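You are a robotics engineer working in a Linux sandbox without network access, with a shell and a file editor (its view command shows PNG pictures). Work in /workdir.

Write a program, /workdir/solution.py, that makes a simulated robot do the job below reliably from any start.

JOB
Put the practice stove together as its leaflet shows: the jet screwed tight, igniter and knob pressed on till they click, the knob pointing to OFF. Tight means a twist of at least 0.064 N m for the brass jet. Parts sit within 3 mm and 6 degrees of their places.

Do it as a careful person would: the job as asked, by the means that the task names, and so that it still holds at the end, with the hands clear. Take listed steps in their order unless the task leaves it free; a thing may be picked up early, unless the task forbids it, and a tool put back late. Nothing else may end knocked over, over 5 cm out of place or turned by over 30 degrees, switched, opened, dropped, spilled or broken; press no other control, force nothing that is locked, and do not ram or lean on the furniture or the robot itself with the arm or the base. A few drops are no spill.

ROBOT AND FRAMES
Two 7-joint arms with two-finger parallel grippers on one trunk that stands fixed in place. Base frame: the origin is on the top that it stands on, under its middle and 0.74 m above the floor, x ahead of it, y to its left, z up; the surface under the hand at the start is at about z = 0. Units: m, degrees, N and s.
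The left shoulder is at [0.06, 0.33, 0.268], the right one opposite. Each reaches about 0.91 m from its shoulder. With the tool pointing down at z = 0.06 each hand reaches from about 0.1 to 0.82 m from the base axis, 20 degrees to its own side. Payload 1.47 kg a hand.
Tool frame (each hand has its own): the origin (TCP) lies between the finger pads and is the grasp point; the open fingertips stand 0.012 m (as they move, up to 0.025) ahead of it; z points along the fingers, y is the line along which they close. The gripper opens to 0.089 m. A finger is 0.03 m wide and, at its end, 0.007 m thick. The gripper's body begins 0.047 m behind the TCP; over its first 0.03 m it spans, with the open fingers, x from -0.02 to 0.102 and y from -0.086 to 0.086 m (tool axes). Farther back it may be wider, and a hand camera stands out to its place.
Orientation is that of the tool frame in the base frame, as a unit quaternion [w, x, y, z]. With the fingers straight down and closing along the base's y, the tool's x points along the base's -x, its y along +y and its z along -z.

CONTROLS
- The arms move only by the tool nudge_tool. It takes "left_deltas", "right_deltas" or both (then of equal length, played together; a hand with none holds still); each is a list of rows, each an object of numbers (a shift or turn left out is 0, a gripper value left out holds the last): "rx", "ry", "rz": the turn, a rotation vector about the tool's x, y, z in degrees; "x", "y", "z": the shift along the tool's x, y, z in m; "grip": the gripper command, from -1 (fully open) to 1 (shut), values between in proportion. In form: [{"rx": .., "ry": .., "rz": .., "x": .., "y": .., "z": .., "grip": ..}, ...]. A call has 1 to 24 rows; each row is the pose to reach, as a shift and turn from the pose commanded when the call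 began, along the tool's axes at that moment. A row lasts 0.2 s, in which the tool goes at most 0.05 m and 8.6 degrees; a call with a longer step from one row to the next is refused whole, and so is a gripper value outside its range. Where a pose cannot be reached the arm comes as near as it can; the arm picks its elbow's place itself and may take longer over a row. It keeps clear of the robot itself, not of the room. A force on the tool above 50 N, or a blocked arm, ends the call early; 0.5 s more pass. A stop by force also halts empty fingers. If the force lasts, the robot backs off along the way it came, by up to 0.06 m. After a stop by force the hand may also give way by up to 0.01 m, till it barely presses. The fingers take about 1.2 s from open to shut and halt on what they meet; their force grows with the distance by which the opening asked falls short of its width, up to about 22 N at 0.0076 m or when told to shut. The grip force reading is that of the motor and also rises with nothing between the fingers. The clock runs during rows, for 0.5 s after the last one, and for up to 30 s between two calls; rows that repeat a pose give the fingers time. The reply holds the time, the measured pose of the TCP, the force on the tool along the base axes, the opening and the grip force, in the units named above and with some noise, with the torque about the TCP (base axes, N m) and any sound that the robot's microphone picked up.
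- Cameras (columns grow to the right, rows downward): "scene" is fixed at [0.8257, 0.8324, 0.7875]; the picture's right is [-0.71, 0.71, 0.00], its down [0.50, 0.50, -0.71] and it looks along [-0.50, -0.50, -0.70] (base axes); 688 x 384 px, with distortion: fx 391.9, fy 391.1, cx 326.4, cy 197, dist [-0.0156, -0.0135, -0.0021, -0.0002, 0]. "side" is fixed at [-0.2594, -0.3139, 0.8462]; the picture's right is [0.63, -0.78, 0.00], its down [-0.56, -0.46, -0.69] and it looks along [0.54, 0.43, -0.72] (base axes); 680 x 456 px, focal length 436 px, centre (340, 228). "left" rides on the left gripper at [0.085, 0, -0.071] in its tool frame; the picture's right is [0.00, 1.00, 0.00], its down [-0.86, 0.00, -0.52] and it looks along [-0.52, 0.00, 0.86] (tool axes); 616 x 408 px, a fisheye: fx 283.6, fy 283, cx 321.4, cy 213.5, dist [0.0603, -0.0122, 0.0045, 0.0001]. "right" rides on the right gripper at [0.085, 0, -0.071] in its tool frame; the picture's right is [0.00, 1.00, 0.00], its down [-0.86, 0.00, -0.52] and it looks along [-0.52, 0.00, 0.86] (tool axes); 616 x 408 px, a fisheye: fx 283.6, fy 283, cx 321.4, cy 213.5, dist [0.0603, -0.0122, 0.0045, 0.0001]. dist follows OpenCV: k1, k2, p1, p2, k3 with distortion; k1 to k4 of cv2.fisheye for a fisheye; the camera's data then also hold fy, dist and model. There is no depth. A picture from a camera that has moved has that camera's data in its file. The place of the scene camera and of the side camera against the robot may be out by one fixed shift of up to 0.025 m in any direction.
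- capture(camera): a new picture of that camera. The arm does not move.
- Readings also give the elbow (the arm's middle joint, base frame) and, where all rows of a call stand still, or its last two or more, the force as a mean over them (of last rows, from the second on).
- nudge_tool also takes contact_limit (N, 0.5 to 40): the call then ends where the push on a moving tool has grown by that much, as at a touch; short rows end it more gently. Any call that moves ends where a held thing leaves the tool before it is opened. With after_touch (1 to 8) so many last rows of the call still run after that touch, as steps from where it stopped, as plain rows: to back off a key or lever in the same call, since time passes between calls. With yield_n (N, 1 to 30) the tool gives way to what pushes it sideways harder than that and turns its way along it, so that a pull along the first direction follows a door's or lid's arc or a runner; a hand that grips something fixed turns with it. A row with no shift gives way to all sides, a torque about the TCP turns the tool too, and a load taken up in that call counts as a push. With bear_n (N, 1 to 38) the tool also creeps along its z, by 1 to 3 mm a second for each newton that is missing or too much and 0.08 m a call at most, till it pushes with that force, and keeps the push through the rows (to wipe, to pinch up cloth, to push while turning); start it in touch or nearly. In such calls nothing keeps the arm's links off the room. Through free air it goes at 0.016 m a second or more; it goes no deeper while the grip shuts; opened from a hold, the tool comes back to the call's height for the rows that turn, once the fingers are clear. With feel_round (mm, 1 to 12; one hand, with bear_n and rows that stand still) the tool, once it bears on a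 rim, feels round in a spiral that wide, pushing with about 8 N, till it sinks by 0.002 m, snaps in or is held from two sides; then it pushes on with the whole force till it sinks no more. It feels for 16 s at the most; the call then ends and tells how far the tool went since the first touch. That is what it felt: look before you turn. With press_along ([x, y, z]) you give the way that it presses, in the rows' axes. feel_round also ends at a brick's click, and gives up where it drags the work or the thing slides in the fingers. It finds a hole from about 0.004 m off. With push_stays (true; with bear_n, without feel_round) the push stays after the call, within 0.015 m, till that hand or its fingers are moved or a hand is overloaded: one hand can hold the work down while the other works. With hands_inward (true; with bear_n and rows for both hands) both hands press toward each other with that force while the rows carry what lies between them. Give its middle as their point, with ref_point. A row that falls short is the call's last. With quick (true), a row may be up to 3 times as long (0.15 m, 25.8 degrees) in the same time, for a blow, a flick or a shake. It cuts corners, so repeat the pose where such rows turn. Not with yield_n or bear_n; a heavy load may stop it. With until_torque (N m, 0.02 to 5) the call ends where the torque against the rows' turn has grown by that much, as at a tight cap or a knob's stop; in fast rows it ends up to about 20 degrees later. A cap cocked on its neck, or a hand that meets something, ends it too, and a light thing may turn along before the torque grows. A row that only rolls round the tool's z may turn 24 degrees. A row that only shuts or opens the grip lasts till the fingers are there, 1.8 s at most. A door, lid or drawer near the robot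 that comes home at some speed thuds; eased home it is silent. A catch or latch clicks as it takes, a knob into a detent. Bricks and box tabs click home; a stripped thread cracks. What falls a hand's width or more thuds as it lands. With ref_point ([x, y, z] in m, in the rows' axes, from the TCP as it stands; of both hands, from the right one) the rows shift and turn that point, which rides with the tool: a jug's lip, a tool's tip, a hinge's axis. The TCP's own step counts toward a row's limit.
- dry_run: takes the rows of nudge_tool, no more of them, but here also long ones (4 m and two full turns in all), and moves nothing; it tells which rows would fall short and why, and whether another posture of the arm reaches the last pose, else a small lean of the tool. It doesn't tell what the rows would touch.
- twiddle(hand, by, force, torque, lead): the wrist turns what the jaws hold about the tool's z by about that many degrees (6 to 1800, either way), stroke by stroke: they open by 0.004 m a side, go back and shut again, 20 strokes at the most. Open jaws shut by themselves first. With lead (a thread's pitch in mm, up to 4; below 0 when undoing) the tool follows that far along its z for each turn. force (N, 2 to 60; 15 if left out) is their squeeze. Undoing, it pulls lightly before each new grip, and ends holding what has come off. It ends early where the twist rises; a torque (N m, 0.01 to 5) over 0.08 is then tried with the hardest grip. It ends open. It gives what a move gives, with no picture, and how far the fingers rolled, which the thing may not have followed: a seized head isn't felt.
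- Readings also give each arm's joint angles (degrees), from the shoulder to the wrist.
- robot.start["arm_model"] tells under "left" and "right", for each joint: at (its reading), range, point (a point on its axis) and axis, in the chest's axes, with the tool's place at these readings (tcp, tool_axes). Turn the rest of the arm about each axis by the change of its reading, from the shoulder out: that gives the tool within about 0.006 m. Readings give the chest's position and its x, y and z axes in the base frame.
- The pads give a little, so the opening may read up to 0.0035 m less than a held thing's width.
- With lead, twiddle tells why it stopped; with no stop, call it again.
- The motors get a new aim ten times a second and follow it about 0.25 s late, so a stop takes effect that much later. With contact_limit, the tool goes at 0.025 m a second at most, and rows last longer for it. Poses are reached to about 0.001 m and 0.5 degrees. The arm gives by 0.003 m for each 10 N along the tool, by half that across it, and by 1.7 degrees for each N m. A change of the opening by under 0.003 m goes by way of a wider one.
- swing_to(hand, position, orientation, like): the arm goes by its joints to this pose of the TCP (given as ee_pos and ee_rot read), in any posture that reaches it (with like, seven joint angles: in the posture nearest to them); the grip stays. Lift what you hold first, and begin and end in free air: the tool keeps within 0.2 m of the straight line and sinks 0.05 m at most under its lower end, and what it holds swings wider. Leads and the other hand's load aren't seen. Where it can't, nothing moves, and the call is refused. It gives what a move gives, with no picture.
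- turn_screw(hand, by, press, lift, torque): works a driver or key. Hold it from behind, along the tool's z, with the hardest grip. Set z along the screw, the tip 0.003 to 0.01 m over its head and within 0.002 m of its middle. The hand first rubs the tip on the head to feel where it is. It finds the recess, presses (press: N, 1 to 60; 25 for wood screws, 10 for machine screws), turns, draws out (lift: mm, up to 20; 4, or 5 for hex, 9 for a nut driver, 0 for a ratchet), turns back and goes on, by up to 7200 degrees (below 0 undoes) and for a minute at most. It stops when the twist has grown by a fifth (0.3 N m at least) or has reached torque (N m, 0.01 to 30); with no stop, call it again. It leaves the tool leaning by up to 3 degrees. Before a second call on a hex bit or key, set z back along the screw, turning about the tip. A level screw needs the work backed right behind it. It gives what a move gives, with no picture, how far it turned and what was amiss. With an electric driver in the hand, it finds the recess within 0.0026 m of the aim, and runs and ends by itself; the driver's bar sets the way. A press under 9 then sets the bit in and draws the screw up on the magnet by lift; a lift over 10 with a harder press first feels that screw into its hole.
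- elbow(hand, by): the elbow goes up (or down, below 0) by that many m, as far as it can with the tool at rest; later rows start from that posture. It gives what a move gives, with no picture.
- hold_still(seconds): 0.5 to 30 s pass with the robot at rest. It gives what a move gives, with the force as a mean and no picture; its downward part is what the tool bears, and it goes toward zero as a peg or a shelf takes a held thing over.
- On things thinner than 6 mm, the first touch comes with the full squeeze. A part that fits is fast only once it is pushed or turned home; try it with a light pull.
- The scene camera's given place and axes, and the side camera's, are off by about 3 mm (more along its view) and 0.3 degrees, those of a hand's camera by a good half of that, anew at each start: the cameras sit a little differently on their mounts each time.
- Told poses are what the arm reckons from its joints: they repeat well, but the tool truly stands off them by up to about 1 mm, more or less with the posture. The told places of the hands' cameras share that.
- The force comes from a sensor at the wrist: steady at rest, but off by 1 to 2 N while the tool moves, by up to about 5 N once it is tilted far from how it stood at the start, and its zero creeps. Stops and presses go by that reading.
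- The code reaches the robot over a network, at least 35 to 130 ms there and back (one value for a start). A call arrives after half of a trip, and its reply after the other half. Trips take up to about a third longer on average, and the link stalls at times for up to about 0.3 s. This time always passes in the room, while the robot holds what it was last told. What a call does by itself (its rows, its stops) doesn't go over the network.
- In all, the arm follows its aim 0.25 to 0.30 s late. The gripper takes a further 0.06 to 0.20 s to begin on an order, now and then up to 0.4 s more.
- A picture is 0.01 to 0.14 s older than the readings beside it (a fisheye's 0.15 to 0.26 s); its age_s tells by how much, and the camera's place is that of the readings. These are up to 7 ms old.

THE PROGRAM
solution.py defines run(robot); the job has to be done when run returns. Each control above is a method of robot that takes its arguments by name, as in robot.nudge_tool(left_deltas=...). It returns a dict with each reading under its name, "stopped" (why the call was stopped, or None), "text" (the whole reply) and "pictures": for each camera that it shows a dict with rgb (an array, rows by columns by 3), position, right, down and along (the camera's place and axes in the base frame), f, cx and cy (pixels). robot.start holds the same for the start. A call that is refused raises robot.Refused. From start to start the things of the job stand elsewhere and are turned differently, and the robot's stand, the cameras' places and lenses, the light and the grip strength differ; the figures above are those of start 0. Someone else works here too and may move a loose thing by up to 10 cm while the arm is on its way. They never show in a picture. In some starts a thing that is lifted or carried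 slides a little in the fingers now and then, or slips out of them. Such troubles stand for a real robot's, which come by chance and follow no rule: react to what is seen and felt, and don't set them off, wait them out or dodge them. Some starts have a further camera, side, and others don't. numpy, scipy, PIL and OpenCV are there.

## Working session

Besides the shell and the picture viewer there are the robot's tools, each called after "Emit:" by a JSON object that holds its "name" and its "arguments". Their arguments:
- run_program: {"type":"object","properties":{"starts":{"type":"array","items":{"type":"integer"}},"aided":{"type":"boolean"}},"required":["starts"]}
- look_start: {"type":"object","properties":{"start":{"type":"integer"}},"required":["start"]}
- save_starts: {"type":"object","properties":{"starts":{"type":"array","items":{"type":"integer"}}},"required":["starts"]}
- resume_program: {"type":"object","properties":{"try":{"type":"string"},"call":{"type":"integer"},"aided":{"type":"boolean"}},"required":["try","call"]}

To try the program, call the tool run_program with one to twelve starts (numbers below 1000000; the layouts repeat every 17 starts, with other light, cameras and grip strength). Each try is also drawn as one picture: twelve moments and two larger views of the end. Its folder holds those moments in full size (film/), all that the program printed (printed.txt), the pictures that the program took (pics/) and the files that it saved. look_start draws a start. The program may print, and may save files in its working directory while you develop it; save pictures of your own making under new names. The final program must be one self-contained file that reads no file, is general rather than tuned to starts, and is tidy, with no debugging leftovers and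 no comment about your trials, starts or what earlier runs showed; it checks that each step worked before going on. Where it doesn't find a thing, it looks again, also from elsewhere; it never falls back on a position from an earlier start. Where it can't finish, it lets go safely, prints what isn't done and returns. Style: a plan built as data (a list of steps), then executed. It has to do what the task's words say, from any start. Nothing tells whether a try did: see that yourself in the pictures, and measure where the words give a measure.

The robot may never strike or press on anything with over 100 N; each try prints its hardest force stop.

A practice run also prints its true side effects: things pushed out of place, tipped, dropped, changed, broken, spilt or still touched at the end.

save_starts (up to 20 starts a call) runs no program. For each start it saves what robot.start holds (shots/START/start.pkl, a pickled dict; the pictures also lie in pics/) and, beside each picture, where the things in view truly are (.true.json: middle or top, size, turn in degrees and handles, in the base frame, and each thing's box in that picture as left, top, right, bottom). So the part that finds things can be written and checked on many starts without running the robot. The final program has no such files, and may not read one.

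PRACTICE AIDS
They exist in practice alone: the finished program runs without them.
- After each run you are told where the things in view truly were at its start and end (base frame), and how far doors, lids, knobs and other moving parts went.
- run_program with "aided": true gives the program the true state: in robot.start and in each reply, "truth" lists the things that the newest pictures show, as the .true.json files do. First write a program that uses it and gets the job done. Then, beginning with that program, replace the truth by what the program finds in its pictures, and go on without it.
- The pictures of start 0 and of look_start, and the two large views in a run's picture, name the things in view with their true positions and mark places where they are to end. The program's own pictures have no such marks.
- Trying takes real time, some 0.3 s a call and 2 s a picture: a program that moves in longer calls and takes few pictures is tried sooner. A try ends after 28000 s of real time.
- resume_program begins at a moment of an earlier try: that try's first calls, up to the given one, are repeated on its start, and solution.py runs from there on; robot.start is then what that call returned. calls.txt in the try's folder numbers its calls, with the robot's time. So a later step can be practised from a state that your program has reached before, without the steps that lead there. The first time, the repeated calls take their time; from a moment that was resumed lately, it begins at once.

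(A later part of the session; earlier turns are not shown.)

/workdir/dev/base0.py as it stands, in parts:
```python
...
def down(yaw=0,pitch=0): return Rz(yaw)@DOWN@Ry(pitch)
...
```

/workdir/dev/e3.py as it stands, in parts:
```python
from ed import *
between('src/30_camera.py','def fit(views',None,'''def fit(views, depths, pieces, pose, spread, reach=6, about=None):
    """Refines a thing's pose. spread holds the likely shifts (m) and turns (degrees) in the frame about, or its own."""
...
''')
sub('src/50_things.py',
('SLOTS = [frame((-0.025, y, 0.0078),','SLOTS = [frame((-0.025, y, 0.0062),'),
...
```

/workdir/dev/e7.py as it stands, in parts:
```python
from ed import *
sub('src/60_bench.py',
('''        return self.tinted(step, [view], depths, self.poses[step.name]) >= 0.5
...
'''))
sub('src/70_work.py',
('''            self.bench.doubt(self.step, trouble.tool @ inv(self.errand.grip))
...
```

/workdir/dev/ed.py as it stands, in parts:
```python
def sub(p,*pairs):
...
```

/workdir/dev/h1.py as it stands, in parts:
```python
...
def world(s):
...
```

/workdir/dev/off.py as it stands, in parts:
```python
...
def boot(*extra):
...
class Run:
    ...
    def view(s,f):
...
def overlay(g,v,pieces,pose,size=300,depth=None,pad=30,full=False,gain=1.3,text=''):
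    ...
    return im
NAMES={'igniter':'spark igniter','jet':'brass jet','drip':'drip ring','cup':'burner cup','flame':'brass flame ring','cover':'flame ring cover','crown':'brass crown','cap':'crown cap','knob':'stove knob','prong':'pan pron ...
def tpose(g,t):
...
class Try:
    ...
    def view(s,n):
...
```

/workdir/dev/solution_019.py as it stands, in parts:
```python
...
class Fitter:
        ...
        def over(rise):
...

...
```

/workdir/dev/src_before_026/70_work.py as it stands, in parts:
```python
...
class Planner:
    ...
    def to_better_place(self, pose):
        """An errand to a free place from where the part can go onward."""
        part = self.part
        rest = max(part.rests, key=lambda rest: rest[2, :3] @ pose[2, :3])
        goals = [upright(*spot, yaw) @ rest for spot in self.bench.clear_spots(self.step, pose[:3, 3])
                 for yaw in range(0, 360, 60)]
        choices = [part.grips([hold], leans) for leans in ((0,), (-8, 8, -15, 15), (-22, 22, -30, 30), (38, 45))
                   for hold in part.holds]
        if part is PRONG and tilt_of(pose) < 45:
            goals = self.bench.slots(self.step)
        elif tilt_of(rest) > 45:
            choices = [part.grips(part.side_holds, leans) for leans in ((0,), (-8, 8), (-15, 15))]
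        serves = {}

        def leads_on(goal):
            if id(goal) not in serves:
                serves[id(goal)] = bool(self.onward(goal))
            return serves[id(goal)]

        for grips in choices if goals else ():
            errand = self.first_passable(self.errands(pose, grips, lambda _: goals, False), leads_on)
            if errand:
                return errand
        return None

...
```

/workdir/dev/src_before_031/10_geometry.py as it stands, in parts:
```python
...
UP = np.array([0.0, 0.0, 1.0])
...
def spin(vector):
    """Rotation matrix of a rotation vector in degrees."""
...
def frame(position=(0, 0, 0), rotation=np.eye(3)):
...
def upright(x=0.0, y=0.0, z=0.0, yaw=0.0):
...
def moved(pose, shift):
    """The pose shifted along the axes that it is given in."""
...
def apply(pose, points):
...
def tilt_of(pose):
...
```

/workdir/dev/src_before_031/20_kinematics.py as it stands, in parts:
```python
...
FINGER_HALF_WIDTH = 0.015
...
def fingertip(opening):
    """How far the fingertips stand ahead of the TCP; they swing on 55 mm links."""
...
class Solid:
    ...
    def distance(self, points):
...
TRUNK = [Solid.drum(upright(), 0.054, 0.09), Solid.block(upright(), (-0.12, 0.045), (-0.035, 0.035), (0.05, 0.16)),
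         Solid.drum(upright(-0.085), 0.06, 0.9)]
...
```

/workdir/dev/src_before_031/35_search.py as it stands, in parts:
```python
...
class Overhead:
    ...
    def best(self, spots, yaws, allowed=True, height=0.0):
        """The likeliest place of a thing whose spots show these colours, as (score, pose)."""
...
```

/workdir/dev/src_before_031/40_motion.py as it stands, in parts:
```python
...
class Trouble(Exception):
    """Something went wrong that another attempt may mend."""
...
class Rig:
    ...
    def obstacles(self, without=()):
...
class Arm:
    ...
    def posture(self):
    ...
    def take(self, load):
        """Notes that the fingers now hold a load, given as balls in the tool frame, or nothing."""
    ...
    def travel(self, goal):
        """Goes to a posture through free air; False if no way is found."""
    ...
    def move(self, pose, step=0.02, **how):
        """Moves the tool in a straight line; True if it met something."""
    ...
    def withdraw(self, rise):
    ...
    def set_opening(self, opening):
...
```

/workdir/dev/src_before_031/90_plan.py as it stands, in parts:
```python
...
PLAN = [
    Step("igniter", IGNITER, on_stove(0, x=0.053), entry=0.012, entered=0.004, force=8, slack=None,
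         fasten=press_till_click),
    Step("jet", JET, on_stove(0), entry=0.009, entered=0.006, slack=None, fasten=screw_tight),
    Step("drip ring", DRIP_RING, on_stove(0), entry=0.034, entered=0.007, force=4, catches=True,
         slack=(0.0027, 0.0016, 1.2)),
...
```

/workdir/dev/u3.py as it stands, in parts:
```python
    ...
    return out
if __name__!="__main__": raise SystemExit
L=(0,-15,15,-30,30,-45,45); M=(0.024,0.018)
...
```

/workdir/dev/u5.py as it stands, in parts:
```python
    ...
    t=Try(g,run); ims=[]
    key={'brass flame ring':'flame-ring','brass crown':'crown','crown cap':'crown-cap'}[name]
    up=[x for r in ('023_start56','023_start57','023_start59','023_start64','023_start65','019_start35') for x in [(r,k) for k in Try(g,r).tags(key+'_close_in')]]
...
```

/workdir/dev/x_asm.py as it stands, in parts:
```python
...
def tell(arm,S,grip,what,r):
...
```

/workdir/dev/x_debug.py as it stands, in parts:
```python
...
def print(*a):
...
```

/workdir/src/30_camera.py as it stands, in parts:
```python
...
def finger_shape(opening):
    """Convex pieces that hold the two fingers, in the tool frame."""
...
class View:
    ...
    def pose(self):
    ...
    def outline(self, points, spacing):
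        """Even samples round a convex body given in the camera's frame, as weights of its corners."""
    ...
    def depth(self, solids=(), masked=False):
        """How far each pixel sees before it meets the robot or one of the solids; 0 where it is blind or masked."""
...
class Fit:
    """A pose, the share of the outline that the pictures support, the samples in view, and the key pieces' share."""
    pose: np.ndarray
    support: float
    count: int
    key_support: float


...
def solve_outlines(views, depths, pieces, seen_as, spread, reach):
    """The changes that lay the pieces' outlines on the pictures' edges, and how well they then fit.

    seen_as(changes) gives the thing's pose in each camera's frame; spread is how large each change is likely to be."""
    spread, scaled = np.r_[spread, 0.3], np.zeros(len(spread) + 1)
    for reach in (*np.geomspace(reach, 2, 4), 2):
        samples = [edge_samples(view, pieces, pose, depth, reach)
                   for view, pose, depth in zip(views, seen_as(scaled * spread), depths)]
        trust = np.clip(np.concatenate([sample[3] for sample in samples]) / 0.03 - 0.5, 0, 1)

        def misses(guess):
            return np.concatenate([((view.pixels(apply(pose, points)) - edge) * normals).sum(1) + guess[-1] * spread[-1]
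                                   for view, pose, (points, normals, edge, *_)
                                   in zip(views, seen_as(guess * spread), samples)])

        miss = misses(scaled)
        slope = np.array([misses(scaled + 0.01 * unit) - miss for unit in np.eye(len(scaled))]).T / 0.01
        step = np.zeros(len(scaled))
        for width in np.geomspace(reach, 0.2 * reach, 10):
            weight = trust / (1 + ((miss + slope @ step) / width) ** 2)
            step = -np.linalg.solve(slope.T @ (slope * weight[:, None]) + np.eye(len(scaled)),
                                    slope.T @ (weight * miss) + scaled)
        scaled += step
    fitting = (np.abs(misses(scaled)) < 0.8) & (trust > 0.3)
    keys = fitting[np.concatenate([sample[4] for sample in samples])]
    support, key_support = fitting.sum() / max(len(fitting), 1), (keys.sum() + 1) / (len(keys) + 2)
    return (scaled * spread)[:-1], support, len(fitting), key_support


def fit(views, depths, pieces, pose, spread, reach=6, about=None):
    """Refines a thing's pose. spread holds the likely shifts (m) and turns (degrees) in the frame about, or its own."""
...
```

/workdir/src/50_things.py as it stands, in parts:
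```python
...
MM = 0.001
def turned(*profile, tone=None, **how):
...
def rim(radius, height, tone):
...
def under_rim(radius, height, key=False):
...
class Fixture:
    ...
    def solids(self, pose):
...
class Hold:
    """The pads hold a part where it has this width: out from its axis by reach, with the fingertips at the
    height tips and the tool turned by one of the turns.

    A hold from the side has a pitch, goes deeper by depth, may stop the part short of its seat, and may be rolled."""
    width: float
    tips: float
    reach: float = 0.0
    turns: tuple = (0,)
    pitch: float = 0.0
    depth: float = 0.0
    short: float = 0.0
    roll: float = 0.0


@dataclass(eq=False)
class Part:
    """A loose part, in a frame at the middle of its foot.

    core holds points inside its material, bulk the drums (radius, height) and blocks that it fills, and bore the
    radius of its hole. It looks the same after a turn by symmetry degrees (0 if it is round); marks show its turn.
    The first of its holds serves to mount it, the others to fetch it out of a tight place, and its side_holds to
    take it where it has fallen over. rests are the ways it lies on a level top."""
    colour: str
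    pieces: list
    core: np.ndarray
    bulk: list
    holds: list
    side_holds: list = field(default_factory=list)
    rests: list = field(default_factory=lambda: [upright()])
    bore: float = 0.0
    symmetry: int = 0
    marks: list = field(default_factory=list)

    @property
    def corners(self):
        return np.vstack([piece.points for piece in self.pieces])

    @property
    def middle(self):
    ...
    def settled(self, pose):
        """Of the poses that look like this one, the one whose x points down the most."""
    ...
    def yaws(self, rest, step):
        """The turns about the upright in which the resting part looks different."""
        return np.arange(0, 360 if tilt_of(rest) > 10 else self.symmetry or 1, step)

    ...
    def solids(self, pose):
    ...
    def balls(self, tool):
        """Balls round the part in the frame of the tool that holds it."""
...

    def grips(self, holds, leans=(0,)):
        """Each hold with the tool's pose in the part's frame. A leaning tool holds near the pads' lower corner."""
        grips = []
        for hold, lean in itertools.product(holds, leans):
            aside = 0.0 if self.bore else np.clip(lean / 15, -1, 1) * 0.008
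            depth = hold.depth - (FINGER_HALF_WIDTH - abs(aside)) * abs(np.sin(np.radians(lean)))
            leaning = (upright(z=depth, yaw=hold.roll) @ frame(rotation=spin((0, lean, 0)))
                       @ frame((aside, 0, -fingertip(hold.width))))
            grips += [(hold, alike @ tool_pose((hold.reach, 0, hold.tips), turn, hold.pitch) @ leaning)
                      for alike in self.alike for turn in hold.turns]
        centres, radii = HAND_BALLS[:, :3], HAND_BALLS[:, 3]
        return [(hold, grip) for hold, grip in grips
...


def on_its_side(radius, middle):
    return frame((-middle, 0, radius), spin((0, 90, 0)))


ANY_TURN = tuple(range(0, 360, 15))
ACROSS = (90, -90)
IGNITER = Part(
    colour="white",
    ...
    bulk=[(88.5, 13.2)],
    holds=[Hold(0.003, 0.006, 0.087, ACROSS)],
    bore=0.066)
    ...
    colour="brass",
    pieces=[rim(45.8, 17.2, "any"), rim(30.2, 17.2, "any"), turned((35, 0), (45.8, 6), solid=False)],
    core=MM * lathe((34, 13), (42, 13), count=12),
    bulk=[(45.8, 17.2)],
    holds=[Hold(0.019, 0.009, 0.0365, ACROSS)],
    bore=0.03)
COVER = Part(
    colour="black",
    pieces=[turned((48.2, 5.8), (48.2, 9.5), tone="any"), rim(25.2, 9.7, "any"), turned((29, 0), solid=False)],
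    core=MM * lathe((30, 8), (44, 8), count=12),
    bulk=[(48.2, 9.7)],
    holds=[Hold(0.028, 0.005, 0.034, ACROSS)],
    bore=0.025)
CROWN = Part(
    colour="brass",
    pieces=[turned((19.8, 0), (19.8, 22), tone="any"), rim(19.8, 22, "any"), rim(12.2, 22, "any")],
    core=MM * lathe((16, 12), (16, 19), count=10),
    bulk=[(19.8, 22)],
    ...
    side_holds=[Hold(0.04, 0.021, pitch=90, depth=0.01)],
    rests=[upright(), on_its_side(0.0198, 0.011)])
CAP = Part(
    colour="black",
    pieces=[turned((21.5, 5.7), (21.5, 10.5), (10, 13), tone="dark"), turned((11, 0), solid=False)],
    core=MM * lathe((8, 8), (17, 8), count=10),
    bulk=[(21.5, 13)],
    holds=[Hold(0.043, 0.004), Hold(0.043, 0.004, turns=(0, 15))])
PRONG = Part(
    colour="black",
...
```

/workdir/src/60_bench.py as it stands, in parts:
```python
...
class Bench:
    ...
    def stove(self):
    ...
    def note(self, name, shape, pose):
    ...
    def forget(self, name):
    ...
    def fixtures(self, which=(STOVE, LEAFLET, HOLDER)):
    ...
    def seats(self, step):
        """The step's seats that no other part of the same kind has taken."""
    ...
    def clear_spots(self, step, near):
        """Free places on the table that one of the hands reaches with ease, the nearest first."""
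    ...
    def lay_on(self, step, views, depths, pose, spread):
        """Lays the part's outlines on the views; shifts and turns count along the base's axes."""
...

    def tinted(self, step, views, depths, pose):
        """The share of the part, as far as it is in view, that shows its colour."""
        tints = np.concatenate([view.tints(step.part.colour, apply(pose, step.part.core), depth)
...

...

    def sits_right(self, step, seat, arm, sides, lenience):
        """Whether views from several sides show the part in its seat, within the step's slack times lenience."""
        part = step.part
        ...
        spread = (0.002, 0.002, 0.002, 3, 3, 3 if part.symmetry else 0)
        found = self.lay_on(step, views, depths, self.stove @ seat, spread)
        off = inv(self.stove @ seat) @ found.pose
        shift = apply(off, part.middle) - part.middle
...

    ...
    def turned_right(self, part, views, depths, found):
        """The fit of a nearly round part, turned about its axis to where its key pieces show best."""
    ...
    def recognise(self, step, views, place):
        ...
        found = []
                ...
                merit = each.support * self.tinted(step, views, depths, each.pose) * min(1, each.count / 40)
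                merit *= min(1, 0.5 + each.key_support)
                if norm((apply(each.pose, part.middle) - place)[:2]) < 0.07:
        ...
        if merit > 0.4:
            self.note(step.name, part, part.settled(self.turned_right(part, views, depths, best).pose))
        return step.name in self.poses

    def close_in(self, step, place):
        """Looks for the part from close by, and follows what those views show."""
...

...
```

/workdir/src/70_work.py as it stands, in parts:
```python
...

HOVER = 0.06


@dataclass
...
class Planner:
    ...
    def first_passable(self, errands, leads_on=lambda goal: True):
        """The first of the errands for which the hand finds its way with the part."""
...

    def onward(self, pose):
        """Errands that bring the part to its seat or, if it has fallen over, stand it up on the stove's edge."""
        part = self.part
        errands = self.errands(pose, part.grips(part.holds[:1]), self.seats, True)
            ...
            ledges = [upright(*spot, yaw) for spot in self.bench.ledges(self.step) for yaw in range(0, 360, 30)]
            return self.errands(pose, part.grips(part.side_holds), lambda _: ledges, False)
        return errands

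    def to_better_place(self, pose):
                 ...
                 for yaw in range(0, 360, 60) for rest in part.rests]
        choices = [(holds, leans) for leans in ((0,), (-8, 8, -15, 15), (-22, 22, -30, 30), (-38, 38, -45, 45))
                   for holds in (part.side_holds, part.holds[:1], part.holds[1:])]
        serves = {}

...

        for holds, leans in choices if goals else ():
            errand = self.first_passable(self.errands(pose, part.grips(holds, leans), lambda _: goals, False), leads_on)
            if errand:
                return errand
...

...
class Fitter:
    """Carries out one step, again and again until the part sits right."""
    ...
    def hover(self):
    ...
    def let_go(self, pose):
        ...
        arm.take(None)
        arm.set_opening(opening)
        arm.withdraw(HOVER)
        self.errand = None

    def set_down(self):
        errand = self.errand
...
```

```bash
cd /workdir/dev; cat > e8.py <<'EOF'
from ed import *
sub('src/50_things.py',
('''    pieces=[rim(45.8, 17.2, "any"), rim(30.2, 17.2, "any"), turned((35, 0), (45.8, 6), solid=False)],
''','''    pieces=[rim(45.8, 17.2, "any"), rim(30.2, 17.2, "any"), under_rim(45.8, 6.3), under_rim(30.2, 0),
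            under_rim(34, 0, key=True)],
'''),
('''    pieces=[turned((48.2, 5.8), (48.2, 9.5), tone="any"), rim(25.2, 9.7, "any"), turned((29, 0), solid=False)],
''','''    pieces=[turned((48.2, 5.8), (48.2, 9.5), tone="any"), rim(25.2, 9.7, "any"), under_rim(25.2, 0),
            under_rim(29, 0, key=True)],
'''),
('''    pieces=[turned((19.8, 0), (19.8, 22), tone="any"), rim(19.8, 22, "any"), rim(12.2, 22, "any")],
''','''    pieces=[turned((19.8, 0), (19.8, 22), tone="any"), rim(19.8, 22, "any"), rim(12.2, 22, "any"), under_rim(19.8, 0),
            under_rim(17, 0, key=True)],
'''),
('''    pieces=[turned((21.5, 5.7), (21.5, 10.5), (10, 13), tone="dark"), turned((11, 0), solid=False)],
''','''    pieces=[turned((21.5, 5.7), (21.5, 10.5), (10, 13), tone="dark"), under_rim(10, 0, key=True)],
'''))
EOF
python3 e8.py
cat > v1.py <<'EOF'
# twin test: key support of the upturned twin, on recorded views
from off import *
import re,itertools
g=boot(); globals().update(g); np.set_printoptions(precision=1,suppress=True,linewidth=200)
W={'flame-ring':11.6,'flame-ring-cover':7.65,'crown':11,'crown-cap':8.1}
TN={'flame ring':'brass flame ring','crown':'brass crown'}
def groups(t):
    tags=t.tags(); out=[]
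    for k,grp in itertools.groupby(tags,lambda x:x[4:]):
        name,_,fn=k.partition('_'); grp=list(grp)
        if name in W and fn in('sits_right','close_in'):
            n=2 if fn=='sits_right' else 3
            out.append((name,fn,grp[:n]))
            if len(grp)>=2*n and fn=='close_in': out.append((name,fn,grp[-n:]))
    return out
if __name__=='__main__':
  for run in sys.argv[1:]:
    t=Try(g,run)
    for name,fn,grp in groups(t):
        V=[t.view(x) for x in grp]; st=t.steps[name.replace('-',' ')]; part=st.part; b=t.bench
        T=[x for v in V for x in v.r.get('truth') or [] if x['name']==TN.get(st.name,st.name)]
        if not T: continue
        T=T[0]
        if 30<T['tilt']<150: continue
        D=[v.depth(b.fixtures()) for v in V]
        flip=frame((0,0,2*W[name]*MM),spin((180,0,0)))
        P=frame(T['centre'],spin((180*(T['tilt']>90),0,0)))@frame(-part.middle)
        sp=(.002,.002,.002,3,3,0) if min(T['tilt'],180-T['tilt'])<3 else (.003,.003,.003,12,12,0)
        up=b.lay_on(st,V,D,P if T['tilt']<90 else P@flip,sp)
        dn=b.lay_on(st,V,D,up.pose@flip,(.001,.001,.001,2,2,0))
        print(run,grp[0],'tilt',T['tilt'],'up %.2f/%d'%(up.support,up.count),'down %.2f/%d KEY %.2f'%(dn.support,dn.count,dn.key_support),flush=True)
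EOF
cd /workdir/dev; R=$(cd ../runs; ls -d 02[3-8]* 030* 019* ); echo $R | wc -w; export OMP_NUM_THREADS=1; echo $R | xargs -n 1 -P 2 python3 v1.py > /tmp/v1.txt 2>/tmp/v1.err; tail -3 /tmp/v1.err; wc -l /tmp/v1.txt; for p in flame-ring_ flame-ring-cover_ crown_ crown-cap_; do echo "== $p"; grep "[0-9]_$p" /tmp/v1.txt | sort -k10 -n -r | head -9; done; echo; awk '$4>90' /tmp/v1.txt
```

```text
38
    s.g=g; s.dir=glob.glob('/workdir/runs/'+run+'*')[0]; s.robot=Fake(pickle.load(open(s.dir+'/start.pkl','rb'))); s.rig=g['Rig'](s.robot)
                                                                                  ~~~~^^^^^^^^^^^^^^^^^^^^^^^^^
FileNotFoundError: [Errno 2] No such file or directory: '/workdir/runs/026_start63/start.pkl'
178 /tmp/v1.txt
== flame-ring_
023_start63 083_flame-ring_close_in tilt 180 up 0.68/748 down 0.91/1099 KEY 0.77
023_start63 080_flame-ring_close_in tilt 180 up 0.74/555 down 0.90/810 KEY 0.72
023_start63 089_flame-ring_sits_right tilt 180 up 0.48/608 down 0.79/893 KEY 0.67
023_start58 131_flame-ring_sits_right tilt 0 up 0.81/593 down 0.39/868 KEY 0.17
019_start35 071_flame-ring_sits_right tilt 0 up 0.75/604 down 0.40/891 KEY 0.17
028_start78 043_flame-ring_sits_right tilt 0 up 0.71/605 down 0.38/886 KEY 0.16
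019_start35 062_flame-ring_close_in tilt 0 up 0.84/754 down 0.45/1109 KEY 0.15
023_start58 125_flame-ring_close_in tilt 0 up 0.98/710 down 0.48/1041 KEY 0.13
028_start77 043_flame-ring_sits_right tilt 0 up 0.78/600 down 0.40/883 KEY 0.12
== flame-ring-cover_
023_start63 112_flame-ring-cover_close_in tilt 0 up 0.96/661 down 0.58/934 KEY 0.23
023_start63 121_flame-ring-cover_close_in tilt 0 up 0.96/712 down 0.55/1009 KEY 0.16
023_start63 108_flame-ring-cover_close_in tilt 0 up 0.93/667 down 0.55/939 KEY 0.16
023_start63 094_flame-ring-cover_close_in tilt 0 up 0.97/661 down 0.55/932 KEY 0.14
023_start63 103_flame-ring-cover_close_in tilt 0 up 0.97/724 down 0.56/1019 KEY 0.13
023_start64 081_flame-ring-cover_close_in tilt 0 up 0.98/642 down 0.56/900 KEY 0.11
019_start37 053_flame-ring-cover_close_in tilt 0 up 0.93/738 down 0.53/1039 KEY 0.11
023_start64 084_flame-ring-cover_close_in tilt 0 up 0.96/731 down 0.54/1031 KEY 0.10
023_start64 088_flame-ring-cover_close_in tilt 0 up 0.98/667 down 0.54/938 KEY 0.09
== crown_
023_start63 148_crown_close_in tilt 180 up 0.81/591 down 0.80/642 KEY 0.47
023_start63 175_crown_close_in tilt 180 up 0.81/584 down 0.78/637 KEY 0.41
023_start63 166_crown_close_in tilt 180 up 0.81/587 down 0.77/640 KEY 0.41
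023_start63 139_crown_close_in tilt 180 up 0.78/587 down 0.74/640 KEY 0.39
023_start63 157_crown_close_in tilt 180 up 0.81/588 down 0.76/641 KEY 0.31
023_start59 283_crown_close_in tilt 22 up 0.37/599 down 0.37/649 KEY 0.25
019_start37 068_crown_sits_right tilt 0 up 0.82/433 down 0.62/471 KEY 0.13
023_start58 143_crown_sits_right tilt 0 up 0.72/432 down 0.60/470 KEY 0.12
030_start86 066_crown_close_in tilt 16 up 0.84/551 down 0.61/601 KEY 0.11
== crown-cap_
023_start67 079_crown-cap_close_in tilt 180 up 1.00/203 down 0.92/296 KEY 0.75
023_start67 085_crown-cap_sits_right tilt 180 up 0.50/171 down 0.28/255 KEY 0.67
023_start58 148_crown-cap_close_in tilt 177 up 0.59/200 down 0.60/291 KEY 0.62
023_start63 186_crown-cap_close_in tilt 0 up 0.97/211 down 0.74/307 KEY 0.23
023_start63 192_crown-cap_sits_right tilt 0 up 0.33/170 down 0.30/247 KEY 0.21
019_start36 098_crown-cap_sits_right tilt 0 up 0.51/165 down 0.16/250 KEY 0.11
023_start57 097_crown-cap_sits_right tilt 0 up 0.54/168 down 0.18/253 KEY 0.09
030_start86 084_crown-cap_close_in tilt 0 up 0.99/234 down 0.70/342 KEY 0.07
019_start37 074_crown-cap_sits_right tilt 0 up 0.49/168 down 0.26/254 KEY 0.07

023_start58 148_crown-cap_close_in tilt 177 up 0.59/200 down 0.60/291 KEY 0.62
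023_start63 080_flame-ring_close_in tilt 180 up 0.74/555 down 0.90/810 KEY 0.72
023_start63 083_flame-ring_close_in tilt 180 up 0.68/748 down 0.91/1099 KEY 0.77
023_start63 089_flame-ring_sits_right tilt 180 up 0.48/608 down 0.79/893 KEY 0.67
023_start63 139_crown_close_in tilt 180 up 0.78/587 down 0.74/640 KEY 0.39
023_start63 148_crown_close_in tilt 180 up 0.81/591 down 0.80/642 KEY 0.47
023_start63 157_crown_close_in tilt 180 up 0.81/588 down 0.76/641 KEY 0.31
023_start63 166_crown_close_in tilt 180 up 0.81/587 down 0.77/640 KEY 0.41
023_start63 175_crown_close_in tilt 180 up 0.81/584 down 0.78/637 KEY 0.41
023_start67 079_crown-cap_close_in tilt 180 up 1.00/203 down 0.92/296 KEY 0.75
023_start67 085_crown-cap_sits_right tilt 180 up 0.50/171 down 0.28/255 KEY 0.67
```

```bash
cd /workdir/dev; cat > v2.py <<'EOF'
from off import *
import cv2
g=boot(); globals().update(g); np.set_printoptions(precision=1,suppress=True,linewidth=200)
ims=[]
for run,ns,key in (('023_start63',(139,140,141),'crown'),('023_start63',(157,158,159),'crown')):
    t=Try(g,run); V=[t.view(n) for n in ns]; D=[v.depth(t.bench.fixtures()) for v in V]; part=t.steps[key].part
    T=[x for x in V[0].r['truth'] if x['name']=='brass crown'][0]
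    P=frame(T['centre'],spin((180,0,0)))@frame(-part.middle); f=fit(V,D,part.pieces,P,(.002,.002,.002,3,3,0))
    print(T,f.support,f.key_support)
    for z in (0,1,2,4,6,8):
        print(z,'   ',' '.join('%.1f:%.2f'%(r,fit(V,D,[under_rim(r,z)],f.pose,(0,0,0,0,0,0),2).support) for r in np.arange(10,19,.5)))
    ims.append(np.hstack([overlay(g,v,part.pieces[:1],f.pose,400) for v in V]))
cv2.imwrite('../v/a.png',np.vstack(ims))
EOF
OMP_NUM_THREADS=1 python3 v2.py
```

```text
{'name': 'brass crown', 'centre': [0.277, -0.143, 0.081], 'size': [0.04, 0.04, 0.022], 'yaw': 106.0, 'tilt': 180, 'foot_top_z': [0.07, 0.092]} 0.7390625 0.3967391304347826
0     10.0:0.47 10.5:0.39 11.0:0.29 11.5:0.32 12.0:0.37 12.5:0.38 13.0:0.34 13.5:0.38 14.0:0.36 14.5:0.31 15.0:0.44 15.5:0.64 16.0:0.72 16.5:0.77 17.0:0.80 17.5:0.77 18.0:0.27 18.5:0.63
1     10.0:0.33 10.5:0.40 11.0:0.43 11.5:0.48 12.0:0.45 12.5:0.38 13.0:0.28 13.5:0.23 14.0:0.39 14.5:0.46 15.0:0.42 15.5:0.49 16.0:0.65 16.5:0.73 17.0:0.74 17.5:0.64 18.0:0.37 18.5:0.33
2     10.0:0.28 10.5:0.29 11.0:0.45 11.5:0.50 12.0:0.46 12.5:0.45 13.0:0.25 13.5:0.26 14.0:0.35 14.5:0.55 15.0:0.57 15.5:0.51 16.0:0.39 16.5:0.38 17.0:0.43 17.5:0.38 18.0:0.33 18.5:0.22
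4     10.0:0.37 10.5:0.44 11.0:0.40 11.5:0.28 12.0:0.19 12.5:0.31 13.0:0.40 13.5:0.46 14.0:0.41 14.5:0.35 15.0:0.38 15.5:0.43 16.0:0.46 16.5:0.44 17.0:0.27 17.5:0.33 18.0:0.47 18.5:0.48
6     10.0:0.66 10.5:0.50 11.0:0.22 11.5:0.23 12.0:0.23 12.5:0.29 13.0:0.28 13.5:0.56 14.0:0.65 14.5:0.66 15.0:0.61 15.5:0.51 16.0:0.14 16.5:0.47 17.0:0.55 17.5:0.50 18.0:0.46 18.5:0.36
8     10.0:0.50 10.5:0.41 11.0:0.39 11.5:0.30 12.0:0.28 12.5:0.35 13.0:0.35 13.5:0.31 14.0:0.23 14.5:0.41 15.0:0.56 15.5:0.60 16.0:0.61 16.5:0.57 17.0:0.45 17.5:0.27 18.0:0.34 18.5:0.40
{'name': 'brass crown', 'centre': [0.275, -0.142, 0.081], 'size': [0.04, 0.04, 0.022], 'yaw': 106.0, 'tilt': 180, 'foot_top_z': [0.07, 0.092]} 0.765990639625585 0.31351351351351353
0     10.0:0.43 10.5:0.44 11.0:0.41 11.5:0.25 12.0:0.29 12.5:0.40 13.0:0.43 13.5:0.47 14.0:0.47 14.5:0.26 15.0:0.56 15.5:0.70 16.0:0.71 16.5:0.77 17.0:0.84 17.5:0.91 18.0:0.49 18.5:0.47
1     10.0:0.30 10.5:0.38 11.0:0.42 11.5:0.50 12.0:0.42 12.5:0.40 13.0:0.37 13.5:0.26 14.0:0.40 14.5:0.57 15.0:0.56 15.5:0.70 16.0:0.71 16.5:0.76 17.0:0.88 17.5:0.81 18.0:0.44 18.5:0.11
2     10.0:0.28 10.5:0.32 11.0:0.48 11.5:0.54 12.0:0.52 12.5:0.45 13.0:0.33 13.5:0.20 14.0:0.66 14.5:0.77 15.0:0.68 15.5:0.54 16.0:0.29 16.5:0.49 17.0:0.42 17.5:0.46 18.0:0.37 18.5:0.14
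4     10.0:0.45 10.5:0.53 11.0:0.50 11.5:0.36 12.0:0.12 12.5:0.36 13.0:0.53 13.5:0.52 14.0:0.46 14.5:0.35 15.0:0.31 15.5:0.45 16.0:0.51 16.5:0.49 17.0:0.29 17.5:0.43 18.0:0.48 18.5:0.54
6     10.0:0.66 10.5:0.43 11.0:0.32 11.5:0.23 12.0:0.21 12.5:0.33 13.0:0.29 13.5:0.57 14.0:0.59 14.5:0.65 15.0:0.62 15.5:0.54 16.0:0.18 16.5:0.46 17.0:0.56 17.5:0.59 18.0:0.51 18.5:0.37
8     10.0:0.79 10.5:0.27 11.0:0.39 11.5:0.33 12.0:0.31 12.5:0.30 13.0:0.24 13.5:0.37 14.0:0.27 14.5:0.46 15.0:0.58 15.5:0.65 16.0:0.63 16.5:0.63 17.0:0.51 17.5:0.26 18.0:0.33 18.5:0.45
```

View /workdir/v/a.png

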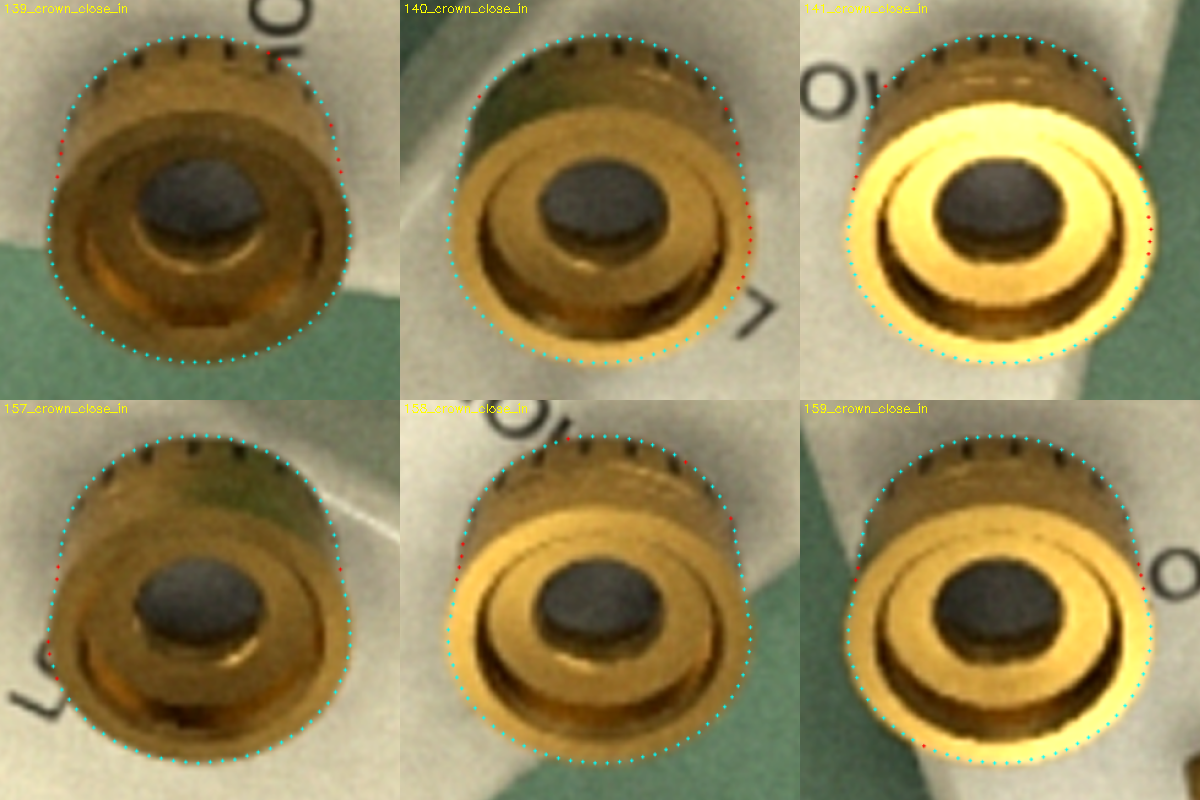

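```bash
cd /workdir/dev; cat > v3.py <<'EOF'
from off import *
import cv2
g=boot(); globals().update(g); np.set_printoptions(precision=1,suppress=True,linewidth=200)
for run,ns,key in (('023_start63',(139,140,141),'crown'),('023_start63',(157,158,159),'crown')):
    t=Try(g,run); V=[t.view(n) for n in ns]; D=[v.depth(t.bench.fixtures()) for v in V]; part=t.steps[key].part
    T=[x for x in V[0].r['truth'] if x['name']=='brass crown'][0]
    P=frame(T['centre'],spin((180,0,0)))@frame(-part.middle); base=part.pieces[:-1]; f=fit(V,D,base,P,(.002,.002,.002,3,3,0))
    print('   ',' '.join('%.1f:%.2f'%(r,fit(V,D,base+[under_rim(r,0,True)],f.pose,(.001,.001,.001,2,2,0),3).key_support) for r in np.arange(15.4,17.2,.2)))
    for z in (5,6,7,8): print(z,'   ',' '.join('%.1f:%.2f'%(r,fit(V,D,base+[under_rim(r,z,True)],f.pose,(.001,.001,.001,2,2,0),3).key_support) for r in np.arange(8,11,.4)))
EOF
OMP_NUM_THREADS=1 python3 v3.py
```

```text
    15.4:0.41 15.6:0.46 15.8:0.60 16.0:0.71 16.2:0.73 16.4:0.77 16.6:0.73 16.8:0.59 17.0:0.39
5     8.0:0.29 8.4:0.30 8.8:0.38 9.2:0.46 9.6:0.54 10.0:0.41 10.4:0.30 10.8:0.20
6     8.0:0.35 8.4:0.35 8.8:0.48 9.2:0.62 9.6:0.50 10.0:0.36 10.4:0.24 10.8:0.17
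7     8.0:0.54 8.4:0.66 8.8:0.63 9.2:0.52 9.6:0.43 10.0:0.19 10.4:0.19 10.8:0.36
8     8.0:0.64 8.4:0.79 8.8:0.75 9.2:0.41 9.6:0.13 10.0:0.18 10.4:0.35 10.8:0.33
    15.4:0.49 15.6:0.50 15.8:0.50 16.0:0.52 16.2:0.54 16.4:0.68 16.6:0.71 16.8:0.66 17.0:0.57
5     8.0:0.50 8.4:0.59 8.8:0.51 9.2:0.44 9.6:0.43 10.0:0.46 10.4:0.47 10.8:0.39
6     8.0:0.52 8.4:0.43 8.8:0.40 9.2:0.40 9.6:0.42 10.0:0.37 10.4:0.35 10.8:0.35
7     8.0:0.45 8.4:0.40 8.8:0.35 9.2:0.47 9.6:0.47 10.0:0.36 10.4:0.31 10.8:0.29
8     8.0:0.43 8.4:0.52 8.8:0.43 9.2:0.44 9.6:0.54 10.0:0.44 10.4:0.40 10.8:0.28
```

```bash
cd /workdir/dev; cat > e9.py <<'EOF'
from ed import *
sub('src/30_camera.py',
('''    """A pose, the share of the outline that the pictures support, the samples in view, and the key pieces' share."""
''','''    """A pose, the share of the outline that the pictures support, the samples in view, and the key pieces' share.

    With no key piece in view, that share counts as 0.4."""
'''),
('(keys.sum() + 1) / (len(keys) + 2)','(keys.sum() + 0.8) / (len(keys) + 2)'))
sub('src/50_things.py',
('under_rim(17, 0, key=True)','under_rim(16.4, 0, key=True)'),
('''    A hold from the side has a pitch, goes deeper by depth, may stop the part short of its seat, and may be rolled."""
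''','''    A hold from the side has a pitch, goes deeper by depth, may stop the part short of its seat, and may be rolled.
    A leaning tool holds the part by aside nearer to the pads' lower corner."""
'''),
('''    roll: float = 0.0
''','''    roll: float = 0.0
    aside: float = 0.008
'''),
('''    The first of its holds serves to mount it, the others to fetch it out of a tight place, and its side_holds to
    take it where it has fallen over. rests are the ways it lies on a level top."""
''','''    The first of its holds serves to mount it, the others to fetch it out of a tight place, its side_holds to take
    it where it has fallen over, and its under_holds where it lies upside down. Turned over about the height waist,
    it has much the same outline. rests are the ways it lies on a level top."""
'''),
('''    side_holds: list = field(default_factory=list)
''','''    side_holds: list = field(default_factory=list)
    under_holds: list = field(default_factory=list)
    waist: float = 0.0
'''),
('360 if tilt_of(rest) > 10 else','360 if 10 < tilt_of(rest) < 170 else'),
('''    def grips(self, holds, leans=(0,)):
        """Each hold with the tool's pose in the part's frame. A leaning tool holds near the pads' lower corner."""
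        grips = []
        for hold, lean in itertools.product(holds, leans):
            aside = 0.0 if self.bore else np.clip(lean / 15, -1, 1) * 0.008
            depth = hold.depth - (FINGER_HALF_WIDTH - abs(aside)) * abs(np.sin(np.radians(lean)))
            leaning = (upright(z=depth, yaw=hold.roll) @ frame(rotation=spin((0, lean, 0)))
                       @ frame((aside, 0, -fingertip(hold.width))))
''','''    def grips(self, holds, leans=(0,), skews=(0,)):
        """Each hold with the tool's pose in the part's frame.

        The tool leans about the line of the fingers' closing; skewed, it also tips toward one finger."""
        grips = []
        for hold, lean, skew in itertools.product(holds, leans, skews):
            aside, skew = np.clip(lean / 15, -1, 1) * hold.aside, skew * min(np.degrees(0.0035 / hold.width), 15)
            lift = np.abs(np.sin(np.radians((lean, skew)))) @ (FINGER_HALF_WIDTH - abs(aside), hold.width / 2 + 0.0025)
            leaning = (upright(z=hold.depth - lift, yaw=hold.roll)
                       @ frame(rotation=spin((0, lean, 0)) @ spin((skew, 0, 0)))
                       @ frame((aside, 0, -fingertip(hold.width))))
'''),
('''    return frame((-middle, 0, radius), spin((0, 90, 0)))
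''','''    return frame((-middle, 0, radius), spin((0, 90, 0)))


def upside_down(height):
    return frame(height * UP, spin((180, 0, 0)))
'''),
('holds=[Hold(0.003, 0.006, 0.087, ACROSS)]','holds=[Hold(0.003, 0.006, 0.087, ACROSS, aside=0)]'),
('''    holds=[Hold(0.019, 0.009, 0.0365, ACROSS)],
''','''    holds=[Hold(0.019, 0.009, 0.0365, ACROSS, aside=0)],
    under_holds=[Hold(0.068, 0.0055, pitch=180, aside=0.014)],
    waist=0.0116,
    rests=[upright(), upside_down(0.0172)],
'''),
('''    holds=[Hold(0.028, 0.005, 0.034, ACROSS)],
''','''    holds=[Hold(0.028, 0.005, 0.034, ACROSS, aside=0)],
    under_holds=[Hold(0.058, 0.005, pitch=180, aside=0.014)],
    waist=0.0077,
    rests=[upright(), upside_down(0.0097)],
'''),
('''    rests=[upright(), on_its_side(0.0198, 0.011)])
''','''    under_holds=[Hold(0.04, 0.018, pitch=180)],
    waist=0.011,
    rests=[upright(), on_its_side(0.0198, 0.011), upside_down(0.022)])
'''),
('''    holds=[Hold(0.043, 0.004), Hold(0.043, 0.004, turns=(0, 15))])
''','''    holds=[Hold(0.043, 0.004), Hold(0.043, 0.004, turns=(0, 15))],
    under_holds=[Hold(0.043, 0.012, pitch=180, aside=0.012)],
    waist=0.0081,
    rests=[upright(), upside_down(0.013)])
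'''))
sub('src/60_bench.py',
('''    def tinted(self, step, views, depths, pose):
''','''    def which_way_up(self, step, views, depths, found):
        """The fit or that of the part turned over, as the lines on its underside tell."""
        if not step.part.waist:
            return found
        turned_over = found.pose @ upside_down(2 * step.part.waist)
        other = self.lay_on(step, views, depths, turned_over, (0.002, 0.002, 0.002, 3, 3, 3))
        return other if other.key_support > found.key_support else found

    def tinted(self, step, views, depths, pose):
'''),
('''        found = self.lay_on(step, views, depths, self.stove @ seat, spread)
''','''        found = self.which_way_up(step, views, depths, self.lay_on(step, views, depths, self.stove @ seat, spread))
'''),
('min(1, 0.5 + each.key_support)','min(1, 0.6 + each.key_support)'),
('''            self.note(step.name, part, part.settled(self.turned_right(part, views, depths, best).pose))
''','''            best = self.turned_right(part, views, depths, self.which_way_up(step, views, depths, best))
            self.note(step.name, part, part.settled(best.pose))
'''))
sub('src/70_work.py',
('''HOVER = 0.06
''','''HOVER = 0.06
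EDGE_TILT = 75
'''),
('''    def onward(self, pose):
        """Errands that bring the part to its seat or, if it has fallen over, stand it up on the stove's edge."""
''','''    def on_edge(self, grip, spots):
        """Poses, swung about the line of the fingers' closing, from which the part tips onto its foot when let go."""
        corners = np.vstack([self.part.corners, apply(grip, finger_shape(self.part.under_holds[0].width)[0])])
        swings = [frame(rotation=spin(side * EDGE_TILT * grip[:3, 1])) for side in (1, -1)]
        return [upright(*spot[:2], 0.001 - apply(swing, corners)[:, 2].min(), yaw) @ swing
                for swing in swings for spot in spots for yaw in range(0, 360, 30)]

    def onward(self, pose):
        """Errands that bring the part to its seat or else stand it up: on the stove's edge, or by tipping it over."""
'''),
('''            return self.errands(pose, part.grips(part.side_holds), lambda _: ledges, False)
        return errands
''','''            errands = self.errands(pose, part.grips(part.side_holds), lambda _: ledges, False)
        if not errands and tilt_of(pose) > 110:
            spots = self.bench.clear_spots(self.step, pose[:3, 3])
            grips = part.grips(part.under_holds, (-40, 62)) if spots else []
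            errands = self.errands(pose, grips, lambda grip: self.on_edge(grip, spots), False)
        return errands
'''),
('''        choices = [(holds, leans) for leans in ((0,), (-8, 8, -15, 15), (-22, 22, -30, 30), (-38, 38, -45, 45))
                   for holds in (part.side_holds, part.holds[:1], part.holds[1:])]
''','''        choices = [part.grips(holds, leans, skews) for skews in ((0,), (-1, 1))[:1 if part.bore else 2]
                   for leans in ((0,), (-8, 8, -15, 15), (-22, 22, -30, 30), (-38, 38, -45, 45))
                   for holds in (part.side_holds, part.holds[:1], part.holds[1:], part.under_holds)]
'''),
('''        for holds, leans in choices if goals else ():
            errand = self.first_passable(self.errands(pose, part.grips(holds, leans), lambda _: goals, False), leads_on)
''','''        for grips in choices if goals else ():
            errand = self.first_passable(self.errands(pose, grips, lambda _: goals, False), leads_on)
'''),
('''        arm.set_opening(opening)
        arm.withdraw(HOVER)
''','''        arm.set_opening(opening)
        if self.errand.hold in self.part.under_holds:
            arm.move(moved(arm.pose, -self.part.radius * arm.pose[:3, 2]), 0.005, contact_limit=4)
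        arm.withdraw(HOVER)
'''))
EOF
python3 e9.py
cat > h8.py <<'EOF'
# upside-down parts at random places: is there a way to turn them over?  h8.py seed count
from h1 import *
def case(seed,k):
    rng=np.random.default_rng([seed,k])
    while True:
        s=int(rng.integers(17)); rig,b,W,log=world(s); n=int(rng.choice([4,5,6,7,7])); st=PLAN[n]
        if st.name not in b.poses: continue
        for e in PLAN[:n]: P=b.seats(e)[0]; b.note(e.name,e.part,P); b.seated[e]=inv(b.stove)@P
        P=b.forget(st.name); r=st.part.corners[:,0].max(); kind=rng.choice(['near','near','near','seat','top'])
        if kind=='seat': Q=b.seats(st)[0]@upright(z=.005)@st.part.rests[-1]; b.note(st.name,st.part,Q); return s,rig,b,log,st,Q,kind
        if kind=='top': Q=b.stove@upright(rng.uniform(-60,60)*MM,-.15,.07)@st.part.rests[-1]; b.note(st.name,st.part,Q); return s,rig,b,log,st,Q,kind
        for _ in range(100):
            a=rng.uniform(0,6.28); d=rng.uniform(0,.08); Q=upright(P[0,3]+d*np.cos(a),P[1,3]+d*np.sin(a),0,rng.uniform(0,360))
            p=Q[:3,3]+.003*UP
            if min(so.distance(p) for so in rig.obstacles()+TRUNK[:1])>r+.005 and min(norm(p[:2]-x.chain.shoulder[:2]) for x in rig.arms)>.085+r:
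                Q=Q@st.part.rests[-1]; b.note(st.name,st.part,Q); return s,rig,b,log,st,Q,kind
def turn(rig,b,log,st):
    out=''; W=Fitter(b,st)
    for k in range(3):
        e=W.hover(); e.grip=e.planned; arm=e.arm; P=b.forget(st.name)
        rig.now[arm.name+'_opening']=e.hold.width; arm.take(st.part.balls(e.grip)); del log[:]
        ok=arm.travel(e.end); arm.take(None)
        if not ok: raise Trouble('no carry')
        out+=arm.name[0]+('F' if e.posture[5]<0 else '')+f'[tool {180-tilt_of(e.source@e.grip):.0f}>{180-tilt_of(e.goal@e.grip):.0f} goal tilt {tilt_of(e.goal):.0f} drop {apply(e.goal,st.part.corners)[:,2].min()*1000:.0f} at {e.goal[:2,3]*1000}] '
        b.note(st.name,st.part,e.goal)
        if tilt_of(e.goal)<100: return out
    raise Trouble('loop '+out)
def run_case(seed,k):
    s,rig,b,log,st,Q,kind=case(seed,k); t0=time.time()
    try: o=turn(rig,b,log,st)
    except Trouble as e: o=f'** {e}'
    near=min((min(so.distance(Q[:3,3]) for so in v),n) for n,v in rig.solids.items() if n!=st.name)
    print(f'{seed}:{k}',s,st.name,kind,Q[:2,3]*1000,'near %s %.0f'%(near[1],near[0]*1000),o,'%.0fs'%(time.time()-t0),flush=True)
if __name__=='__main__':
    if ':' in sys.argv[1]:
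        for a in sys.argv[1:]: run_case(*map(int,a.split(':')))
    else:
        for k in range(int(sys.argv[2])): run_case(int(sys.argv[1]),k)
EOF
export OMP_NUM_THREADS=1; (timeout 500 python3 h8.py 1 20 > /tmp/a.txt 2>&1 &  timeout 500 python3 h8.py 2 20 > /tmp/b.txt 2>&1; wait); cat /tmp/a.txt /tmp/b.txt
```

```text
1:0 8 crown seat [270.  80.] near flame ring cover 16 r[tool 62>43 goal tilt 75 drop 1 at [ 290. -240.]]  6s
1:1 8 flame ring cover near [ 300. -234.] near stove 92 r[tool 40>65 goal tilt 75 drop 1 at [470. 390.]]  15s
1:2 10 crown top [ 310. -120.] near stove 22 l[tool 62>43 goal tilt 75 drop 1 at [320. 240.]]  5s
1:3 7 flame ring top [ 315. -120.] near stove 17 l[tool 62>43 goal tilt 75 drop 1 at [470. 330.]]  10s
1:4 10 flame ring cover near [ 390. -426.] near prong holder 78 r[tool 62>43 goal tilt 75 drop 1 at [ 320. -360.]]  7s
1:5 14 flame ring cover near [ 363. -300.] near prong holder 105 r[tool 62>43 goal tilt 75 drop 1 at [ 350. -300.]]  6s
1:6 12 flame ring near [358. 345.] near stove 203 l[tool 40>65 goal tilt 75 drop 1 at [470. 360.]]  7s
1:7 13 flame ring cover near [ 333. -212.] near prong holder 116 r[tool 40>65 goal tilt 75 drop 1 at [470. 420.]]  12s
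1:8 0 crown seat [320. 229.] near flame ring cover 16 r[tool 62>43 goal tilt 75 drop 1 at [140. -30.]]  6s
1:9 4 crown cap top [304. -20.] near stove 13 l[tool 40>65 goal tilt 75 drop 4 at [ 380. -240.]]  6s
1:10 3 crown cap near [ 414. -406.] near prong holder 62 r[tool 62>43 goal tilt 75 drop 1 at [ 350. -390.]]  5s
1:11 15 flame ring seat [320. 130.] near burner cup 5 l[tool 40>65 goal tilt 75 drop 1 at [410. 360.]]  9s
1:12 14 crown cap top [ 264. -120.] near stove 13 l[tool 62>43 goal tilt 75 drop 1 at [380. 240.]]  5s
1:13 4 crown cap near [150. 165.] near stove 58 r[tool 40>65 goal tilt 75 drop 4 at [ 230. -150.]]  25s
1:14 14 crown seat [320.  30.] near flame ring cover 16 r[tool 40>65 goal tilt 75 drop 1 at [470. 300.]]  7s
1:15 4 crown cap near [133.  86.] near stove 75 r[tool 0>0 goal tilt 180 drop -0 at [ 320. -180.]] r[tool 40>65 goal tilt 75 drop 4 at [ 380. -360.]]  16s
1:16 10 flame ring near [231. 451.] near stove 309 l[tool 40>65 goal tilt 75 drop 1 at [380. 480.]]  8s
1:17 12 crown cap near [ 188. -257.] near stove 93 r[tool 40>65 goal tilt 75 drop 4 at [ 380. -360.]]  4s
1:18 7 flame ring near [198. 503.] near stove 360 l[tool 40>65 goal tilt 75 drop 1 at [230. 630.]]  7s
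1:19 2 crown near [ 333. -369.] near crown cap 87 r[tool 62>43 goal tilt 75 drop 1 at [ 320. -360.]]  4s
2:0 14 flame ring cover near [ 345. -284.] near stove 92 r[tool 40>65 goal tilt 75 drop 1 at [500. 330.]]  7s
2:1 5 crown cap near [ 397. -380.] near prong holder 53 r[tool 62>43 goal tilt 75 drop 1 at [ 350. -390.]]  5s
2:2 8 crown cap near [ 165. -300.] near knob 105 l[tool 62>43 goal tilt 75 drop 1 at [410. 330.]]  7s
2:3 16 flame ring cover near [ 296. -413.] near knob 107 l[tool 62>43 goal tilt 75 drop 1 at [470. 330.]]  8s
2:4 14 crown near [461. -57.] near stove 29 r[tool 0>0 goal tilt 180 drop -0 at [350. 240.]] l[tool 62>43 goal tilt 75 drop 1 at [320. 330.]]  15s
2:5 12 crown cap near [ 158. -288.] near stove 132 l[tool 62>43 goal tilt 75 drop 1 at [290. 240.]]  3s
2:6 3 crown cap seat [320. 130.] near crown 12 r[tool 62>43 goal tilt 75 drop 1 at [470. 390.]]  6s
2:7 11 flame ring top [369.  79.] near stove 17 l[tool 40>65 goal tilt 75 drop 1 at [380. 450.]]  8s
2:8 8 flame ring top [234. -70.] near stove 17 l[tool 40>65 goal tilt 75 drop 1 at [470. 390.]]  9s
2:9 16 crown top [ 291. -120.] near stove 22 l[tool 62>43 goal tilt 75 drop 1 at [320. 330.]]  7s
2:10 13 crown cap near [ 165. -306.] near knob 157 l[tool 62>43 goal tilt 75 drop 1 at [ 230. -150.]]  8s
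2:11 9 flame ring cover seat [320. 130.] near burner cup 9 l[tool 40>65 goal tilt 75 drop 1 at [410. 480.]]  8s
2:12 9 crown cap near [ 238. -268.] near knob 90 l[tool 62>43 goal tilt 75 drop 1 at [110. -90.]]  5s
2:13 13 crown cap seat [320. 130.] near crown 12 r[tool 62>43 goal tilt 75 drop 1 at [470. 390.]]  6s
2:14 14 flame ring near [121. 455.] near stove 324 l[tool 40>65 goal tilt 75 drop 1 at [170. 630.]]  6s
2:15 15 flame ring cover seat [320. 130.] near burner cup 9 l[tool 40>65 goal tilt 75 drop 1 at [410. 480.]]  10s
2:16 0 flame ring cover near [  86. -118.] near crown 130 l[tool 62>43 goal tilt 75 drop 1 at [290. 450.]]  10s
2:17 0 crown cap near [ 287. -320.] near prong holder 99 r[tool 62>43 goal tilt 75 drop 1 at [ 440. -330.]]  9s
2:18 5 flame ring near [147. 482.] near stove 248 l[tool 40>65 goal tilt 75 drop 1 at [320. 540.]]  9s
2:19 16 crown near [ 214. -336.] near knob 82 r[tool 40>65 goal tilt 75 drop 1 at [440. 300.]]  5s
```

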